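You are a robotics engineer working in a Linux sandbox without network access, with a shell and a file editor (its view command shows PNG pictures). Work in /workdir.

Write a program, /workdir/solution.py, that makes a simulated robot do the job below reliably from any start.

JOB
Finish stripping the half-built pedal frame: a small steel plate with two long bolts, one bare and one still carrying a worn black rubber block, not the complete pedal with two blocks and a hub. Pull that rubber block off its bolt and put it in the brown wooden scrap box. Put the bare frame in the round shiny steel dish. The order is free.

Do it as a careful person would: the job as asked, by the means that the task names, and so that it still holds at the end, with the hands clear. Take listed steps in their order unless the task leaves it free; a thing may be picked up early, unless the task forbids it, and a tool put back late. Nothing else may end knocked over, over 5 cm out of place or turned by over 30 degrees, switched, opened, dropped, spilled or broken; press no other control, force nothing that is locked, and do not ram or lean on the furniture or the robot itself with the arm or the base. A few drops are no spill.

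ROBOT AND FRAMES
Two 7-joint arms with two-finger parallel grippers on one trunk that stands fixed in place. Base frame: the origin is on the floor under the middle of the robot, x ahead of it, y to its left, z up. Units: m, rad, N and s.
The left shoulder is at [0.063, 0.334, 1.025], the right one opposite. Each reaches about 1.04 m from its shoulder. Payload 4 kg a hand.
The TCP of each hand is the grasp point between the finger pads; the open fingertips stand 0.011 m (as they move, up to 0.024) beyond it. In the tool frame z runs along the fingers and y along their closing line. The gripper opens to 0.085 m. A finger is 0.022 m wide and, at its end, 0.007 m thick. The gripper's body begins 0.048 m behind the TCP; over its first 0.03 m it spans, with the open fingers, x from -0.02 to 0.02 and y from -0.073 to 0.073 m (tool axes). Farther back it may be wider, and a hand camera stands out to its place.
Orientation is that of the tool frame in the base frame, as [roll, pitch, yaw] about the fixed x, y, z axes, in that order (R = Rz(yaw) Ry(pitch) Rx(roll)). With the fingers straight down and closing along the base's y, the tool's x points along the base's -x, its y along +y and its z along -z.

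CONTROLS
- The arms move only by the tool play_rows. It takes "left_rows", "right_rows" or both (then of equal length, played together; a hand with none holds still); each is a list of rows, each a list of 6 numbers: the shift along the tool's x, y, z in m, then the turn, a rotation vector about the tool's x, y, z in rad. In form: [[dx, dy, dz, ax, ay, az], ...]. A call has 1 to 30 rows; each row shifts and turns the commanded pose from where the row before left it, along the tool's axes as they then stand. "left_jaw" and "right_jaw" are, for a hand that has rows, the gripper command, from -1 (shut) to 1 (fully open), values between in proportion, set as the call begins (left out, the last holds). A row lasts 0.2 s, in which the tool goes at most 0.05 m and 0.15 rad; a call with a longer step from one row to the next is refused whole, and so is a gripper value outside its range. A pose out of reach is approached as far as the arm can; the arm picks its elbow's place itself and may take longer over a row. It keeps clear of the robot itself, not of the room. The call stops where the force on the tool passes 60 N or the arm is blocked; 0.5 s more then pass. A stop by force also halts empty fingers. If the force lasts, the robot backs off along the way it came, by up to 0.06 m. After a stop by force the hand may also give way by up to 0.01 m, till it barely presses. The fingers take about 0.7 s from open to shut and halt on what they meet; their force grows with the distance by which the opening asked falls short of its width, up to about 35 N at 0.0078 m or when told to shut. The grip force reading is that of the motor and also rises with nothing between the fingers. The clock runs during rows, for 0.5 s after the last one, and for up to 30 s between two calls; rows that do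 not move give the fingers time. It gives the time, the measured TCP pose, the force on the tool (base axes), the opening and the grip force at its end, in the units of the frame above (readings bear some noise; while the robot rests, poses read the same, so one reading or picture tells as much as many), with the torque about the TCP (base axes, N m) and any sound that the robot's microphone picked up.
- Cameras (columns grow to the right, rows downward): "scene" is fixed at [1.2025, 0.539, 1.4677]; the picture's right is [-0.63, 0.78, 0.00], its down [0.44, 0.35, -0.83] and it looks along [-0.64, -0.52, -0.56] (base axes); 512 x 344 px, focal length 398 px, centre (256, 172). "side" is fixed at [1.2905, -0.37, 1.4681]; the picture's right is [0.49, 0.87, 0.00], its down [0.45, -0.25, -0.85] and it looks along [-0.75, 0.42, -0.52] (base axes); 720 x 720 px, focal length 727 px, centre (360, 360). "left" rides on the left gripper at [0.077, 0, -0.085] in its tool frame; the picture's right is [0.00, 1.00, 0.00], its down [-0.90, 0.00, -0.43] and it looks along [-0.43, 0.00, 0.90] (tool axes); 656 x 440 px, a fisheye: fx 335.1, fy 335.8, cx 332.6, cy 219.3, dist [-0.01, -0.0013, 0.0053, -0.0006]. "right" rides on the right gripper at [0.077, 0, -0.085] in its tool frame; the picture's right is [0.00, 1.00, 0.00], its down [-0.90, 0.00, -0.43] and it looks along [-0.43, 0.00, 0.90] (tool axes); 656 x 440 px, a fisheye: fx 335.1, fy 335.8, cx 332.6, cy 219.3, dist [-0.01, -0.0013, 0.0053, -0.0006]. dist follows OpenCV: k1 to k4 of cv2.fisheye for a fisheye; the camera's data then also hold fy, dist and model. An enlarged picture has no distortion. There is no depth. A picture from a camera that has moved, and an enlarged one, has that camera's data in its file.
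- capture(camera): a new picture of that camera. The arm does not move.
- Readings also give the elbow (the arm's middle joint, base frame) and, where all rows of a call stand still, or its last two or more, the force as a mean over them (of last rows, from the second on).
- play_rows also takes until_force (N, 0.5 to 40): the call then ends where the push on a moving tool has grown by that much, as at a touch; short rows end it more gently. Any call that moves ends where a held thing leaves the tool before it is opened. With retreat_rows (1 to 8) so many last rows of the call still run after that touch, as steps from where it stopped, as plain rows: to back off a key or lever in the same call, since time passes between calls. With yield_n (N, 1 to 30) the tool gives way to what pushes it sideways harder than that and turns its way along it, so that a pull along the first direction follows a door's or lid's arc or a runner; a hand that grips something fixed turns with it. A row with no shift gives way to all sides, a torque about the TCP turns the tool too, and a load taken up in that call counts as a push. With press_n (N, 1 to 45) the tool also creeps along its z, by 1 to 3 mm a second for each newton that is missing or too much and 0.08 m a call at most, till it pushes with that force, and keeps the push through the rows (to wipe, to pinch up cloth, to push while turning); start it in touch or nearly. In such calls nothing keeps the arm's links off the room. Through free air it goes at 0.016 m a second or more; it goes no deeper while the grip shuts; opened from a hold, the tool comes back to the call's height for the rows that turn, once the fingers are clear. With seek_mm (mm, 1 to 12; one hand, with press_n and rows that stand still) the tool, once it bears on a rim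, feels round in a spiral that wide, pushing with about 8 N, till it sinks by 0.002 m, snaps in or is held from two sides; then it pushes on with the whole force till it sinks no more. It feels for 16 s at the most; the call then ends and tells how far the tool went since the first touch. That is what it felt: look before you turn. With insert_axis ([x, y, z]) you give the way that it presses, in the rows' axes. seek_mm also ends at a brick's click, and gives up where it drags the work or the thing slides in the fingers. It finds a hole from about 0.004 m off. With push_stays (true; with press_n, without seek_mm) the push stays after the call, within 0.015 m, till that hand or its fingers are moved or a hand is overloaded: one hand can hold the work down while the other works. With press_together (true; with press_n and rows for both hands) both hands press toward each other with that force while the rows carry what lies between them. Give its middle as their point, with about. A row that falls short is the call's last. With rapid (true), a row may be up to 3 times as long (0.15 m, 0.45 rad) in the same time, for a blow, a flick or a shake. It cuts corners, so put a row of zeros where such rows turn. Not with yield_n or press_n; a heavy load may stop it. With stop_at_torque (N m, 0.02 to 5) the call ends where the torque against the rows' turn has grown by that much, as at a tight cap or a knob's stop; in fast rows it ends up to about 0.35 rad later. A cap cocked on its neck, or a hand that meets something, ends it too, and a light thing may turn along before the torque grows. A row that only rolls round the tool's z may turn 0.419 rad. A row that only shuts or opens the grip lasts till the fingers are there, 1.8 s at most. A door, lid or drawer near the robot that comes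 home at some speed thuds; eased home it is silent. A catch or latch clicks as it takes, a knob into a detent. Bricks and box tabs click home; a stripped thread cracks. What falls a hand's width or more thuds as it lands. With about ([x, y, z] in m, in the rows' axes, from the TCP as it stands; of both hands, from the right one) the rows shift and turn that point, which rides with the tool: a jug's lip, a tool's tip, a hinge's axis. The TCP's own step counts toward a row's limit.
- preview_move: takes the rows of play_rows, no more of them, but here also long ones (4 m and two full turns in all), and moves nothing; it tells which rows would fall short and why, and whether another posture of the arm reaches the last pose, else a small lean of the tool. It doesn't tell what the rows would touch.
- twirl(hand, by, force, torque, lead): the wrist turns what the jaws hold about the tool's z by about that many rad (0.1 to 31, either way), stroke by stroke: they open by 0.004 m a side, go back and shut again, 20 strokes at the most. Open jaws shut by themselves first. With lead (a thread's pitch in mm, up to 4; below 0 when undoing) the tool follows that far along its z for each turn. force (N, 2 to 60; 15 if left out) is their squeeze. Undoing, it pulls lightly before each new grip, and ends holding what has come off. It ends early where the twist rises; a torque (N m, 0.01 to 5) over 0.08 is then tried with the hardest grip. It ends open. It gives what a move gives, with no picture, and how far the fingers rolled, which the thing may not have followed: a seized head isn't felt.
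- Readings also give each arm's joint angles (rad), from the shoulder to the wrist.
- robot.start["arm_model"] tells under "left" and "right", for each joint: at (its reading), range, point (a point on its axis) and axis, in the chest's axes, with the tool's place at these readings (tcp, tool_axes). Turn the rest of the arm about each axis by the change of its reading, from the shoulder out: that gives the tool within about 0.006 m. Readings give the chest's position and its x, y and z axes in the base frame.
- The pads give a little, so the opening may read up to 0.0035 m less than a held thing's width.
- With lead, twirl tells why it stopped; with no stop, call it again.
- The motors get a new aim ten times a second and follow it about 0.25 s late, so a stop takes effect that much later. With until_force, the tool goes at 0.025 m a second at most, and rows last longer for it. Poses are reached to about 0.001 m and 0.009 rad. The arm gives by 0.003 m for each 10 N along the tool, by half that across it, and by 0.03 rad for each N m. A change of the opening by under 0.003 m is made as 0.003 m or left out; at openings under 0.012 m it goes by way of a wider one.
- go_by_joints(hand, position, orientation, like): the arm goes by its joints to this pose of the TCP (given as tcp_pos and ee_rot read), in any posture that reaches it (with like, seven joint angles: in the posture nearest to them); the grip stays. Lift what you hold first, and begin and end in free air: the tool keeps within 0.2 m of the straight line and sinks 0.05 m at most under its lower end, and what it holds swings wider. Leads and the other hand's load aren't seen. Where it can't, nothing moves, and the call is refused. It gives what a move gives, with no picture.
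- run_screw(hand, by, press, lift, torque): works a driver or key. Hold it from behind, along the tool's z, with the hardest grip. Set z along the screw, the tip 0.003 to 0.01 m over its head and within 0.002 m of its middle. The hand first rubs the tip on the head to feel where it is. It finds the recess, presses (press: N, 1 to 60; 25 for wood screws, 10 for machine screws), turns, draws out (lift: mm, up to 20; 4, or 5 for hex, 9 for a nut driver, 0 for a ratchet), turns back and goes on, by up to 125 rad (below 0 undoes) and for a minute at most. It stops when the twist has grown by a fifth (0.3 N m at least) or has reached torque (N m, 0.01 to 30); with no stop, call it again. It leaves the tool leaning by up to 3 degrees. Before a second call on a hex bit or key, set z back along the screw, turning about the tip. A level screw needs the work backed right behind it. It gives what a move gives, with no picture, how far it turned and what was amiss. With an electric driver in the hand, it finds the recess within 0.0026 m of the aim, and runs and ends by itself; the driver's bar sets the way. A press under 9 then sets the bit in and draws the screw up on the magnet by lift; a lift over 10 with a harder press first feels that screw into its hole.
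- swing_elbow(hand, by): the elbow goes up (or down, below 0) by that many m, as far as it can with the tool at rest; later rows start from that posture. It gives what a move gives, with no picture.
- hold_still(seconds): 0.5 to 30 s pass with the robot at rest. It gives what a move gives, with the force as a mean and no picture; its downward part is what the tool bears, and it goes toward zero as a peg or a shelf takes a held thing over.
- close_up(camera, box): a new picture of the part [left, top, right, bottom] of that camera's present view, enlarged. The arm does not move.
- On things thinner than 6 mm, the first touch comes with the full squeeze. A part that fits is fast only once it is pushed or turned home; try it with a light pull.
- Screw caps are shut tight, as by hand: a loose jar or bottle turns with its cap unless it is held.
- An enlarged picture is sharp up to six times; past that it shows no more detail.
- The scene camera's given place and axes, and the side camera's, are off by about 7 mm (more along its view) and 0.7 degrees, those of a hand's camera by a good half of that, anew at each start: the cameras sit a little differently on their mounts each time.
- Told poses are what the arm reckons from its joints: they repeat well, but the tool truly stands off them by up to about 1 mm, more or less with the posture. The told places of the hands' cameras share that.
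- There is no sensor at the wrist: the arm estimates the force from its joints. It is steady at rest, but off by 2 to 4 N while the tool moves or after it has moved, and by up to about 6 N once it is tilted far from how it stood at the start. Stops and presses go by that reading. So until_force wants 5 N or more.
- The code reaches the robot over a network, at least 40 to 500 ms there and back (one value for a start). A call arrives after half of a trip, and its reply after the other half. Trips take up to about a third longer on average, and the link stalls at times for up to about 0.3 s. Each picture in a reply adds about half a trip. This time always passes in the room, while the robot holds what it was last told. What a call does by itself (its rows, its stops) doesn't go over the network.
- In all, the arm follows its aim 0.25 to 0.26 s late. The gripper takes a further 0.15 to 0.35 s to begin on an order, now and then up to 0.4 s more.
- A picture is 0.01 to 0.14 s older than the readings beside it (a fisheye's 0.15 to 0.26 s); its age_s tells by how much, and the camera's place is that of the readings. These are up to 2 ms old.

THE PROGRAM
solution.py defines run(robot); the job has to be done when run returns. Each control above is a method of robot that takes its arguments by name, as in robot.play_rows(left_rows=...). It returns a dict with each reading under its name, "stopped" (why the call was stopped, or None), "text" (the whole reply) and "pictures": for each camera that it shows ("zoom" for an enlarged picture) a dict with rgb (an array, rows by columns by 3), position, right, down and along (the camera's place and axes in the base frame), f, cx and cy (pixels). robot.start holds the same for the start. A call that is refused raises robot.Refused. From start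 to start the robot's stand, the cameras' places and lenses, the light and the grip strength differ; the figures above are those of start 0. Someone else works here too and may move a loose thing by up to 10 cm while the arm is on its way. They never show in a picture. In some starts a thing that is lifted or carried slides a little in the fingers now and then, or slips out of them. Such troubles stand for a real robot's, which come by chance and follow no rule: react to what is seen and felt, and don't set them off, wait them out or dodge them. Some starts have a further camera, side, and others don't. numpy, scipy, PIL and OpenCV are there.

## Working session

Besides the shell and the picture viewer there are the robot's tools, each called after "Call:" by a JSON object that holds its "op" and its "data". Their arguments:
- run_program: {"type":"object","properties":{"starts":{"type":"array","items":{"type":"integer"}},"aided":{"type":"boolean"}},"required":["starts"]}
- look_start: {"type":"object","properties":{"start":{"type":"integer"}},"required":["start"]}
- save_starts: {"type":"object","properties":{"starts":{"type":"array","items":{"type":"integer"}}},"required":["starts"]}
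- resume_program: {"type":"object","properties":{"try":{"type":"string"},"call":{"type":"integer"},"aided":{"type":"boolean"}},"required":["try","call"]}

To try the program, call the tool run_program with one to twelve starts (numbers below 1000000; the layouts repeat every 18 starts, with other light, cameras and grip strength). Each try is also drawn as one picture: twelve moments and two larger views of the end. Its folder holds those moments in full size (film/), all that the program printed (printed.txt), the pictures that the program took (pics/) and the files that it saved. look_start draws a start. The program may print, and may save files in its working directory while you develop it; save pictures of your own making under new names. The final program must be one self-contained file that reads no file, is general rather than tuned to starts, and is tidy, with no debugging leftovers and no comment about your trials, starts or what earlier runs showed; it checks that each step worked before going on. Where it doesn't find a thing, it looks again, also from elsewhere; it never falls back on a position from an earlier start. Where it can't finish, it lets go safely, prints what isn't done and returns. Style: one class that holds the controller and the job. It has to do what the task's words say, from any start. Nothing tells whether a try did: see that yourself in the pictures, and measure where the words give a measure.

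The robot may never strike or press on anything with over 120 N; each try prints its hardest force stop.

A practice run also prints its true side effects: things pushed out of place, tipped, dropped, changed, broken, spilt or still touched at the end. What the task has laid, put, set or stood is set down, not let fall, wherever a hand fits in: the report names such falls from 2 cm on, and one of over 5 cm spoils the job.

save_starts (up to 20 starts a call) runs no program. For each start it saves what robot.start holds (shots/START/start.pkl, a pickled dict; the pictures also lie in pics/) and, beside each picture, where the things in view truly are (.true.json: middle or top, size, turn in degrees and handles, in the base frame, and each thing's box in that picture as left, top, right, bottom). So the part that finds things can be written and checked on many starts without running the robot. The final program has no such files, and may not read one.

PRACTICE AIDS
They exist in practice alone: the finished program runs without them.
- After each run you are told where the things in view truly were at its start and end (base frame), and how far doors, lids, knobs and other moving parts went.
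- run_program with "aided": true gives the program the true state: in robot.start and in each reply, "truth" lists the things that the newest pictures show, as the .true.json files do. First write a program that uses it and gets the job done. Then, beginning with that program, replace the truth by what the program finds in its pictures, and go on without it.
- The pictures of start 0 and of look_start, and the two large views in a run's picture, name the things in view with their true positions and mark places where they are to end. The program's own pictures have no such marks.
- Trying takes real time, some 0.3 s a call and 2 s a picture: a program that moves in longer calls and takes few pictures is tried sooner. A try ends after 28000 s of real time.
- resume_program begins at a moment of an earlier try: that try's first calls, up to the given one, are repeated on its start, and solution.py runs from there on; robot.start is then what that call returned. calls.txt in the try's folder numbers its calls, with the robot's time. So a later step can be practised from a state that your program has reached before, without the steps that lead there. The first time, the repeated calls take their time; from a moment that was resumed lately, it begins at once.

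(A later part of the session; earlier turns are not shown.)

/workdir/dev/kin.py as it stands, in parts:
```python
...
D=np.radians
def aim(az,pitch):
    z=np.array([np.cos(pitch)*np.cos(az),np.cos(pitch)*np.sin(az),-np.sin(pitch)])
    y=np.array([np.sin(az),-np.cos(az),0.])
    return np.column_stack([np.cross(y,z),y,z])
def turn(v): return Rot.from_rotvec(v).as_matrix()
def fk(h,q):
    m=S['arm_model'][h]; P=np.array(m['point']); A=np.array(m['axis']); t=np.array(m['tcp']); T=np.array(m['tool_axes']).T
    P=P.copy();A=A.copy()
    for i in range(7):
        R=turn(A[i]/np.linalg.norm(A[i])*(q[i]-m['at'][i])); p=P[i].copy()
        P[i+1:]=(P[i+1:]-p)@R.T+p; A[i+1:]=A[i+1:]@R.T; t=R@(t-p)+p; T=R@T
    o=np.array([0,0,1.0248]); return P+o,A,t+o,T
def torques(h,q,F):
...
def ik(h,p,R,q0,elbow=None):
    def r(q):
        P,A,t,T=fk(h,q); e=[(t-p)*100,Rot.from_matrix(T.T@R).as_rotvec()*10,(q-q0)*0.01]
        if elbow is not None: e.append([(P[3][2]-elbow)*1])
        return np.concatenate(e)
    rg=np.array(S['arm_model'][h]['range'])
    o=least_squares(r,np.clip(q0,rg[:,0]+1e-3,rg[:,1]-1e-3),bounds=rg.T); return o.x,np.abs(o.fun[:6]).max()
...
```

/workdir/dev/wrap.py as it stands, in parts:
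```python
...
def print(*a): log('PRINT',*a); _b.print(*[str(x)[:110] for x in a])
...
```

```bash
cd /workdir && cat > dev/cap.py <<'E'
import sys; sys.path.insert(0,'dev')
from kin import *
from itertools import product
UP=np.array([0,0,1.])
ql0=np.array([2.737,-1.218,2.484,1.114,-1.093,1.182,2.159]); qr0=np.array([0.473,1.168,0.686,1.342,0.901,-1.761,0.661])
LIM=np.array([39,39,39,39,9,9,9.])
def cap(h,q,F):
    g,f=torques(h,q,F); f=f+1e-9
    return np.min((LIM*np.sign(f)-g)/f)
def meet(m,az,roll=0,p=20,pit=0):
    R=aim(0,D(p)); c=np.zeros(3); g=c+[0,0.023,0.055]-0.010*R[:,2]
    F=turn(np.pi/2*UP); A=R.T@F; o=R.T@(c-g)
    Q=aim(D(az),D(pit))@turn([0,0,D(-90+roll)]); F=Q@A; c2=m+Q@o
    L=np.column_stack([-F[:,0],F[:,2],F[:,1]]); t=c2+0.003*F[:,2]-0.013*L[:,2]-0.0045*F[:,0]
    return Q,t,L,F[:,2]
def ev(m,az,roll=0,p=20,pit=0,drop=0):
    Q,t,L,u=meet(np.array(m),az,roll,p,pit)
    qr,er=ik('right',np.array(m),Q,qr0,2.0); ql,el=ik('left',t,L,ql0,2.0)
    return cap('left',ql,u),cap('right',qr,-u),el,er,fk('left',ql)[0][3][2],fk('right',qr)[0][3][2],ql,qr
if __name__=='__main__':
    print(ev([0.69,0.05,0.99],80))
    for x,y,z,az in product([0.62,0.69],[-0.05,0.05],[0.97,1.05],[70,80,90]):
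        r=ev([x,y,z],az); print(x,y,z,az,np.array(r[:6]),r[6],r[7])
E
python dev/cap.py
```

```text
(np.float64(33.420219614478356), np.float64(33.62937801233013), np.float64(0.019504482421481315), np.float64(0.01615976396669596), np.float64(1.2083318079769645), np.float64(1.2242999802149381), array([ 2.97, -1.12,  3.05,  1.11, -1.54,  1.48,  2.23]), array([ 0.15,  1.08,  0.03,  1.33,  1.32, -1.39,  0.86]))
0.62 -0.05 0.97 70 [32.2  37.23  0.02  0.02  1.2   1.27] [ 3.05 -1.14  2.87  1.17 -1.4   1.38  2.29] [-0.01  0.96  0.03  1.83  1.26 -1.48  1.23]
0.62 -0.05 0.97 80 [29.43 41.56  0.02  0.02  1.24  1.25] [ 3.05 -1.04  2.92  1.44 -1.61  1.3   2.5 ] [-0.03  1.01  0.03  1.63  1.45 -1.53  1.08]
0.62 -0.05 0.97 90 [28.85 35.88  0.02  0.02  1.27  1.22] [ 3.05 -0.96  2.92  1.67 -1.84  1.23  2.71] [-0.04  1.08  0.03  1.41  1.6  -1.62  0.93]
0.62 -0.05 1.05 70 [36.68 42.3   0.02  0.01  1.25  1.32] [ 3.05 -1.02  2.87  1.16 -1.41  1.39  2.16] [-0.    0.78  0.03  1.83  1.28 -1.43  1.06]
0.62 -0.05 1.05 80 [31.94 35.77  0.01  0.01  1.29  1.3 ] [ 3.05 -0.9   2.92  1.43 -1.6   1.29  2.35] [-0.03  0.85  0.03  1.64  1.46 -1.51  0.92]
0.62 -0.05 1.05 90 [30.34 32.09  0.01  0.01  1.32  1.27] [ 3.05 -0.81  2.92  1.66 -1.81  1.19  2.54] [-0.04  0.94  0.03  1.42  1.59 -1.63  0.79]
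0.62 0.05 0.97 70 [31.43 37.46  0.02  0.02  1.2   1.26] [ 2.98 -1.13  3.05  1.17 -1.43  1.61  2.29] [ 0.21  0.97  0.03  1.79  1.05 -1.4   1.23]
0.62 0.05 0.97 80 [28.51 41.81  0.02  0.02  1.24  1.25] [ 2.95 -1.03  3.05  1.43 -1.54  1.49  2.46] [ 0.16  1.02  0.03  1.61  1.28 -1.43  1.08]
0.62 0.05 0.97 90 [27.52 35.51  0.02  0.02  1.27  1.22] [ 2.94 -0.95  3.05  1.67 -1.71  1.41  2.64] [ 0.14  1.09  0.03  1.4   1.45 -1.51  0.92]
0.62 0.05 1.05 70 [35.85 42.44  0.02  0.01  1.25  1.32] [ 2.98 -1.    3.05  1.16 -1.44  1.63  2.16] [ 0.21  0.79  0.03  1.8   1.09 -1.32  1.08]
0.62 0.05 1.05 80 [30.99 35.99  0.01  0.01  1.29  1.3 ] [ 2.95 -0.89  3.05  1.43 -1.55  1.5   2.32] [ 0.17  0.86  0.03  1.62  1.3  -1.39  0.93]
0.62 0.05 1.05 90 [28.91 31.91  0.01  0.01  1.32  1.27] [ 2.94 -0.8   3.05  1.66 -1.69  1.39  2.47] [ 0.14  0.94  0.03  1.41  1.47 -1.5   0.78]
0.69 -0.05 0.97 70 [37.82 41.37  0.04  0.02  1.13  1.24] [ 3.05 -1.32  2.74  0.76 -1.23  1.37  2.03] [-0.    1.03  0.03  1.56  1.27 -1.42  1.04]
0.69 -0.05 0.97 80 [33.83 34.38  0.02  0.02  1.19  1.21] [ 3.05 -1.17  2.88  1.12 -1.51  1.26  2.28] [-0.03  1.11  0.03  1.34  1.45 -1.51  0.88]
0.69 -0.05 0.97 90 [30.97 30.75  0.02  0.02  1.23  1.18] [ 3.05 -1.06  2.9   1.39 -1.74  1.17  2.52] [-0.03  1.2   0.04  1.08  1.58 -1.62  0.71]
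0.69 -0.05 1.05 70 [34.6  35.    0.04  0.01  1.18  1.29] [ 3.05 -1.21  2.74  0.74 -1.23  1.38  1.9 ] [-0.    0.88  0.03  1.57  1.3  -1.38  0.9 ]
0.69 -0.05 1.05 80 [39.07 31.31  0.02  0.01  1.24  1.26] [ 3.05 -1.04  2.87  1.11 -1.5   1.26  2.15] [-0.03  0.96  0.03  1.35  1.46 -1.49  0.75]
0.69 -0.05 1.05 90 [34.   29.39  0.01  0.02  1.28  1.23] [ 3.05 -0.92  2.9   1.38 -1.71  1.14  2.36] [-0.03  1.07  0.04  1.09  1.57 -1.63  0.59]
0.69 0.05 0.97 70 [38.22 42.2   0.03  0.02  1.14  1.24] [ 3.   -1.3   3.05  0.74 -1.44  1.63  2.04] [ 0.18  1.04  0.03  1.53  1.11 -1.32  1.06]
0.69 0.05 0.97 80 [32.5  34.48  0.02  0.02  1.2   1.21] [ 2.97 -1.15  3.05  1.11 -1.54  1.49  2.26] [ 0.14  1.11  0.03  1.32  1.32 -1.39  0.88]
0.69 0.05 0.97 90 [29.28 30.6   0.02  0.02  1.24  1.17] [ 2.96 -1.05  3.05  1.39 -1.69  1.37  2.45] [ 0.13  1.21  0.04  1.06  1.47 -1.5   0.7 ]
0.69 0.05 1.05 70 [34.9  35.67  0.03  0.01  1.18  1.29] [ 3.   -1.19  3.05  0.73 -1.46  1.64  1.92] [ 0.19  0.89  0.03  1.54  1.15 -1.26  0.92]
0.69 0.05 1.05 80 [37.54 31.4   0.02  0.01  1.24  1.26] [ 2.97 -1.03  3.05  1.1  -1.53  1.48  2.12] [ 0.15  0.97  0.03  1.33  1.35 -1.37  0.75]
0.69 0.05 1.05 90 [32.12 29.31  0.01  0.02  1.28  1.22] [ 2.96 -0.91  3.05  1.38 -1.67  1.36  2.31] [ 0.13  1.08  0.04  1.07  1.48 -1.5   0.58]
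```

```bash
cd /workdir && ls runs/022_start12/pics | grep png | tr '\n' ' '; ls runs/018_start12/pics | grep png | tr '\n' ' '; cat dev/off.py; cat dev/mont.py; python - <<'E'
import json
t=json.load(open('shots/12/pics/000_scene.true.json'))
t=t if isinstance(t,list) else t.get('things',t)
for x in t:
    c=x.get('centre') or x.get('middle')
    if c and c[1]<-0.15 and c[0]<0.85: print(x['name'],c,x.get('size'),x.get('yaw'),x.get('tilt'))
E
```

```text
000_left.png 000_right.png 000_scene.png 000_side.png 011_right.png 016_right.png 018_right.png 022_right.png 026_left.png 028_left.png 030_zoom.png 034_left.png 035_zoom.png 040_left.png 043_left.png 044_right.png 045_zoom.png 050_left.png 052_left.png 056_left.png 059_left.png 061_left.png 065_right.png 072_right.png 076_right.png 078_left.png 081_left.png 000_left.png 000_right.png 000_scene.png 000_side.png 005_left.png 006_right.png 009_left.png 011_left.png 014_left.png 017_right.png 020_right.png 022_right.png 029_right.png 036_right.png 042_right.png 047_right.png 052_left.png 092_right.png 097_right.png 103_right.png 108_right.png 112_left.png 149_right.png 155_right.png 160_right.png 165_right.png 169_left.png 213_right.png 226_right.png 230_left.png 236_left.png 242_left.png 253_left.png 269_left.png 274_left.png import json,glob,sys,time,numpy as np,cv2
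from types import SimpleNamespace as NS
np.set_printoptions(precision=4,suppress=True,linewidth=200)
def load_mod(files):
    import types
    m=types.ModuleType('sol'); exec(compile(''.join(open(f).read() for f in files),'sol','exec'),m.__dict__); return m
def pic(f):
    d=json.load(open(f[:-4]+'.json')); d['rgb']=cv2.imread(f)[...,::-1].copy(); return d
def shots(run):
    """list of (hand, picture, readings, truth)"""
    fs=sorted(f for f in glob.glob(run+'/pics/*.png') if f.endswith(('left.png','right.png')))
    L=[json.loads(l) for l in open(run+'/truth.jsonl')]
    out=[]; 
    recs=[L[0],L[0]]+[l for l in L[1:] if l['cams'][0] in('left','right')]
    for f,l in zip(fs,recs):
        out.append(NS(hand='left' if f.endswith('left.png') else 'right',pic=pic(f),r=l['r'],truth={t['name']:t for t in (l['truth'] or []) if t['name']!='rubber block' or t['centre'][0]<0.98},f=f))
    return out
def view(job,s):
    job.readings.update(s.r); v=job.make_view(s.hand,s.pic); v.rgb=s.pic['rgb']; v.shot=s; return v
def draw(m,job,v,things,zoom=None,k=3):
    im=cv2.resize(v.rgb[...,::-1],None,fx=k,fy=k,interpolation=cv2.INTER_CUBIC)
    c=cv2.resize(v.clear,None,fx=k,fy=k); im[c<0.5]=(im[c<0.5]*0.6+np.array([40,0,0])).astype(np.uint8)
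    for t in things:
        P,w=m.outline(job.shapes[t.name],t.yaw,t.place,v,0.5)
        for u in (m.project(v,P)+0.5)*k-0.5: cv2.circle(im,tuple(int(round(a)) for a in u),1,(0,0,255),-1)
    if zoom:
        u=(m.project(v,things[0].place+[0,0,0.04])*k).astype(int); im=np.pad(im,((zoom,zoom),(zoom,zoom),(0,0)))
        u=np.clip(u,0,[656*k,440*k]); im=im[u[1]:u[1]+2*zoom,u[0]:u[0]+2*zoom]
    return im
def tile(ims,cols,out):
    ims=ims+[ims[0]*0]*(-len(ims)%cols); cv2.imwrite(out,np.vstack([np.hstack(ims[i:i+cols]) for i in range(0,len(ims),cols)]))
def calibrated(m,run):
    import pickle,os
    S=shots(run); job=m.PedalJob(NS(start={})); job.table=0.8
    V=[view(job,x) for x in S[:10]]
    job.calibrate(V); job.calibrate(V); job.first_views=V[4:10]
    return job,S
def idx(S,*nums): return [i for n in nums for i,x in enumerate(S) if int(x.f.split('/')[-1][:3])==n]
import sys,cv2,numpy as np
out=sys.argv[1]; cols=int(sys.argv[2]); w=int(sys.argv[3]); fs=sys.argv[4:]
ims=[]
for f in fs:
    im=cv2.imread(f); h=int(im.shape[0]*w/im.shape[1]); im=cv2.resize(im,(w,h),interpolation=cv2.INTER_AREA)
    cv2.putText(im,'/'.join(f.replace('/pics','').split('/')[-2:])[:-4],(3,14),0,0.45,(0,255,255),1); ims.append(im)
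rows=[]
for i in range(0,len(ims),cols):
    r=ims[i:i+cols]; H=max(x.shape[0] for x in r)
    r=[np.pad(x,((0,H-x.shape[0]),(0,0),(0,0))) for x in r]; r+= [np.zeros((H,w,3),np.uint8)]*(cols-len(r))
    rows.append(np.hstack(r))
cv2.imwrite(out,np.vstack(rows))
old clamp [0.666, -0.226, 0.822] [0.041, 0.03, 0.014] -100.0 90
old link plate [0.671, -0.267, 0.827] [0.075, 0.018, 0.002] -70.0 13
old race [0.675, -0.298, 0.816] [0.039, 0.039, 0.012] -86.0 0
worn rubber block [0.713, -0.259, 0.822] [0.022, 0.025, 0.082] 26.0 90
old clamp [0.728, -0.267, 0.842] [0.041, 0.03, 0.014] -86.0 0
old clamp [0.673, -0.344, 0.817] [0.041, 0.03, 0.014] -78.0 0
old link plate [0.722, -0.305, 0.835] [0.075, 0.018, 0.002] -68.0 34
old race [0.73, -0.222, 0.816] [0.039, 0.039, 0.012] -94.0 0
wooden box [0.73, -0.3, 0.85] [0.262, 0.202, 0.1] -90.0 0
old link plate [0.669, -0.378, 0.821] [0.075, 0.018, 0.002] -101.0 18
old race [0.722, -0.342, 0.816] [0.039, 0.039, 0.012] -102.0 0
```

```bash
cd /workdir && python dev/mont.py /tmp/m.png 2 800 runs/022_start12/pics/065_right.png runs/022_start14/pics/06*_right.png runs/022_start12/pics/076_right.png runs/018_start12/pics/020_right.png; ls runs/022_start14/pics/06*_right.png
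```

```text
runs/022_start14/pics/067_right.png
```

View /tmp/m.png

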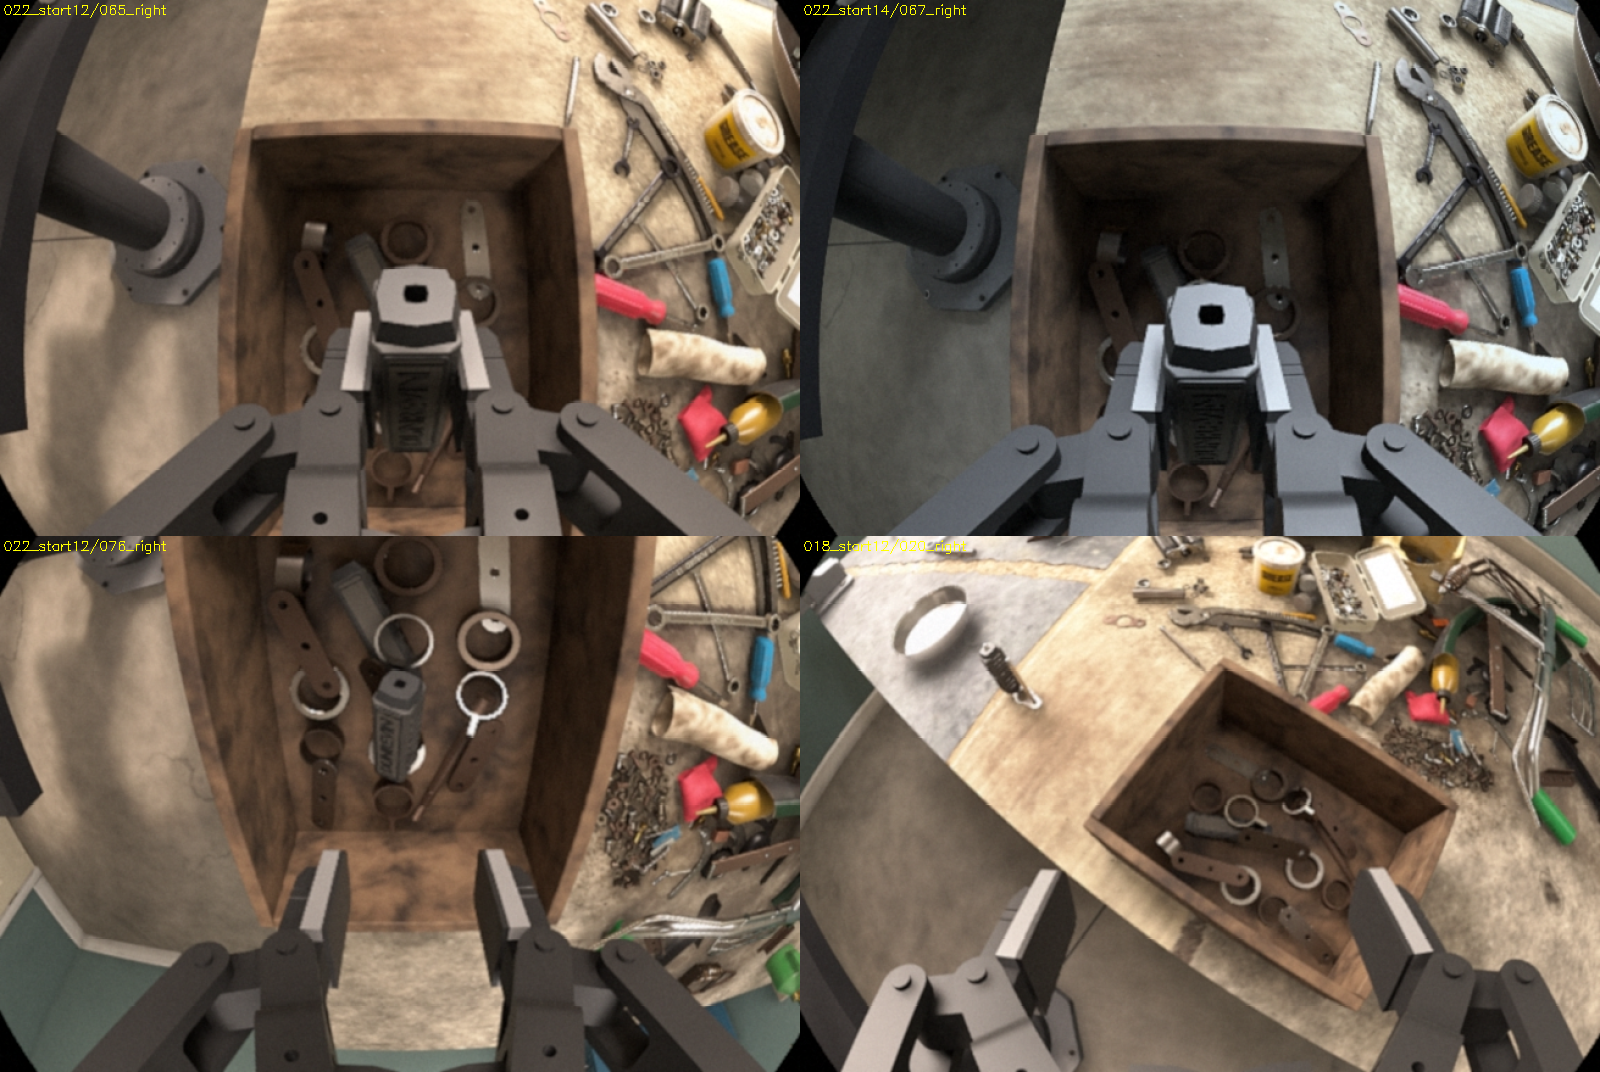

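```bash
cd /workdir && cat dev/e6.py; echo; sed -n 1,200p dev/e5.py | tail -32; for r in 011_start2 012_start2 013_start2; do echo == $r; tail -12 runs/$r/log.txt runs/$r/printed.txt 2>/dev/null | cut -c1-170; done
```

```text
def run(robot):
    b=B(robot)
    def see(tag):
        b.cap('right'); t=b.truth['pedal frame']; print(tag,t['centre'],t['yaw'],t['tilt'],t['foot_top_z'],b.r['right_tcp_pos'],b.r['right_contact_force'],b.r['right_gripper_width'],b.r['right_grip_force'])
        return np.array(t['centre']),D(t['yaw'])
    c,yaw=see('start')
    for name,sg,az,z in (('bare',1,45,0.84),('bare',1,0,0.84),('blockbolt',-1,0,0.84)):
        bolt=c+sg*0.023*np.array([np.cos(yaw),np.sin(yaw),0]); bolt[2]=z
        R=aim(D(az),D(35)); g=bolt-R[:,2]*0.008
        b.move('right',g-R[:,2]*0.07,R,right_jaw=-0.5)
        b.move('right',g,R,v=0.01); b.jaw('right',0); see(name+' shut')
        b.move('right',g+[0,0,0.008],R,v=0.004); b.upd(robot.hold_still(seconds=3)); see(name+' up')
        b.move('right',g+[0,0,-0.001],R,v=0.002)
        b.jaw('right',0.008); b.jaw('right',0.02)
        b.move('right',g-R[:,2]*0.07,R,v=0.015); c,yaw=see('back')

    b.move('right',[box[0]-0.03,box[1]+0.05,1.0],R4)
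    b.move('right',[box[0],box[1]-0.03,0.99],R4)
    b.cap('right'); b.tr()
    b.move('right',[box[0],box[1]-0.03,0.89],R4)
    b.move('right',[box[0],box[1]-0.03,0.81],R4,v=0.003,until_force=5)
    b.cap('right'); b.tr()
    b.jaw('right',0.04)
    p,_=b.pose('right'); b.move('right',[p[0],p[1],1.0],R4)
    b.cap('right'); b.tr()
    # frame
    c,_=see('left'); fy=D(b.truth['pedal frame']['yaw'])
    R=aim(fy,D(42)); corner=R@[-0.011,0,0.022]
    g=np.array([c[0],c[1],0.8])-corner+0.002*np.array([np.cos(fy),np.sin(fy),0])
    b.move('left',g-R[:,2]*0.07+[0,0,0.07],R,left_jaw=-0.05)
    b.move('left',g-R[:,2]*0.07+[0,0,0.01],R)
    b.cap('left')
    b.move('left',g+[0,0,0.006],R,v=0.012)
    b.move('left',g+[0,0,-0.01],R,v=0.001,until_force=6)
    p,_=b.pose('left')
    b.move('left',p+[0,0,0.001],R)
    b.jaw('left',0)
    b.move('left',p+[0,0,0.065],R,v=0.01)
    see('left')
    off=p-np.array([c[0],c[1],0.8])
    b.move('left',np.array([dish[0],dish[1],0.865])+off,R,v=0.025)
    b.cap('left'); b.tr()
    b.move('left',np.array([dish[0],dish[1],0.825])+off,R,v=0.015)
    b.move('left',np.array([dish[0],dish[1],0.79])+off,R,v=0.001,until_force=5)
    b.jaw('left',0.036)
    p,_=b.pose('left'); b.move('left',p-R[:,2]*0.08+[0,0,0.02],R,v=0.012)
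    see('left')
    print('END',[(n,b.truth[n].get('centre',b.truth[n].get('top')),b.truth[n]['yaw']) for n in ('wooden box','parts dish')])
== 011_start2
== 012_start2
== 013_start2
```

```bash
cd /workdir && for r in 011_start2 012_start2 013_start2; do echo == $r; ls runs/$r; cat runs/$r/log.txt runs/$r/printed.txt 2>/dev/null | tail -12 | cut -c1-170; done
```

```text
== 011_start2
calls.txt
film
film.png
log.txt
pics
printed.txt
solution.py
truth.jsonl
start [0.715, 0.05, 0.805] -90.0 0 [0.804, 0.806] [0.71, 0.0217, 0.83] [2.4, -0.5, 0.7] 0.0044 36.0
up0.003 [0.715, 0.049, 0.808] -90.0 0 [0.807, 0.809] [0.7102, 0.0216, 0.8334] [1.4, 1.4, -0.2] 0.0044 36.2
up0.006 [0.716, 0.05, 0.811] -90.0 0 [0.81, 0.812] [0.7107, 0.0224, 0.8361] [2.6, 0.3, -0.1] 0.0044 36.3
up0.012 [0.715, 0.049, 0.816] -90.0 0 [0.815, 0.818] [0.7097, 0.0209, 0.8411] [1.7, -0.5, -0.4] 0.0044 36.1
wait [0.715, 0.049, 0.816] -90.0 0 [0.815, 0.817] [0.7097, 0.0209, 0.8411] [1.9, -0.2, -0.5] 0.0044 35.7
w0.004 [0.715, 0.049, 0.816] -90.0 0 [0.815, 0.817] [0.7097, 0.0209, 0.841] [1.9, -0.2, -0.4] 0.0044 16.5
w0.008 [0.714, 0.051, 0.803] -88.0 2 [0.802, 0.805] [0.7098, 0.0209, 0.8411] [1.6, -0.1, -0.3] 0.008 0.1
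w0.012 [0.714, 0.051, 0.803] -88.0 0 [0.802, 0.804] [0.7097, 0.0209, 0.8409] [1.6, -0.1, -0.3] 0.012 0.0
w0.025 [0.714, 0.051, 0.803] -88.0 0 [0.802, 0.804] [0.7097, 0.0209, 0.8409] [1.5, -0.1, -0.3] 0.0248 0.1
== 012_start2
calls.txt
film
film.png
log.txt
pics
printed.txt
solution.py
truth.jsonl
up [0.715, 0.05, 0.845] -90.0 0 [0.844, 0.846] [0.71, 0.0221, 0.8701] [2.3, 1.2, -1.2] 0.0044 36.4
wait [0.715, 0.05, 0.845] -90.0 0 [0.844, 0.846] [0.7099, 0.0219, 0.8696] [2.2, 1.1, -1.2] 0.0044 36.3
carry [0.715, 0.049, 0.845] -90.0 0 [0.843, 0.846] [0.7103, 0.0218, 0.8694] [0.9, -0.2, -0.1] 0.0044 35.9
down [0.715, 0.049, 0.81] -90.0 0 [0.809, 0.811] [0.7104, 0.0211, 0.8353] [1.2, -0.5, 1.1] 0.0044 36.0
61.8 move right p [0.7107, 0.0211, 0.8281] F [1.5, 1.5, 3.3] w 0.0044 36.2 stopped in row 13 (right hand): the force on the tool change
touch [0.716, 0.049, 0.803] -90.0 0 [0.802, 0.804] [0.7107, 0.0211, 0.8281] [1.5, 1.5, 3.3] 0.0044 36.2
ease [0.716, 0.049, 0.805] -90.0 0 [0.804, 0.806] [0.7107, 0.0213, 0.8299] [2.3, 1.0, 1.0] 0.0044 35.9
w8 [0.716, 0.049, 0.803] -90.0 0 [0.802, 0.804] [0.7108, 0.0215, 0.83] [2.4, 1.0, 1.3] 0.008 0.1
raise [0.716, 0.049, 0.803] -90.0 0 [0.802, 0.804] [0.7104, 0.021, 0.8403] [1.6, -0.8, -0.1] 0.008 0.0
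w25 [0.716, 0.049, 0.803] -90.0 0 [0.802, 0.804] [0.7105, 0.0211, 0.8403] [1.7, -0.7, -0.1] 0.0248 0.1
back [0.716, 0.049, 0.803] -90.0 0 [0.802, 0.804] [0.661, -0.0278, 0.898] [1.1, -0.6, -1.4] 0.0248 0.0
== 013_start2
calls.txt
film
film.png
log.txt
pics
printed.txt
solution.py
truth.jsonl
start [0.716, 0.049, 0.803] -90.0 0 [0.802, 0.804] [0.6614, -0.0277, 0.8976] [1.3, -0.8, -1.2] 0.0248 0.0
bare shut [0.716, 0.049, 0.803] -91.0 0 [0.802, 0.804] [0.7111, 0.0207, 0.846] [1.9, 0.9, 3.5] 0.0044 36.7
bare up [0.716, 0.049, 0.803] -91.0 0 [0.802, 0.804] [0.7115, 0.0217, 0.8525] [1.3, -0.3, 2.0] 0.0044 35.9
back [0.716, 0.049, 0.803] -91.0 0 [0.802, 0.804] [0.6709, -0.0194, 0.8816] [2.9, 0.7, -0.7] 0.02 0.0
bare shut [0.716, 0.048, 0.803] -90.0 0 [0.802, 0.804] [0.7089, 0.0251, 0.845] [3.2, -1.5, 3.2] 0.0044 36.1
bare up [0.716, 0.05, 0.803] -90.0 0 [0.802, 0.804] [0.7098, 0.027, 0.8528] [3.5, -2.8, 3.1] 0.0044 36.5
back [0.716, 0.05, 0.803] -90.0 0 [0.802, 0.804] [0.6513, 0.0249, 0.8812] [5.0, -0.7, 0.2] 0.02 0.2
blockbolt shut [0.716, 0.05, 0.803] -90.0 0 [0.802, 0.804] [0.7094, 0.0731, 0.8457] [4.8, -0.5, 2.1] 0.0044 35.8
blockbolt up [0.716, 0.05, 0.803] -89.0 0 [0.802, 0.804] [0.7092, 0.0728, 0.852] [2.2, -2.2, 2.8] 0.0044 36.4
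back [0.716, 0.05, 0.803] -89.0 0 [0.802, 0.804] [0.6518, 0.0728, 0.8813] [3.9, 1.1, 0.6] 0.02 0.1
```

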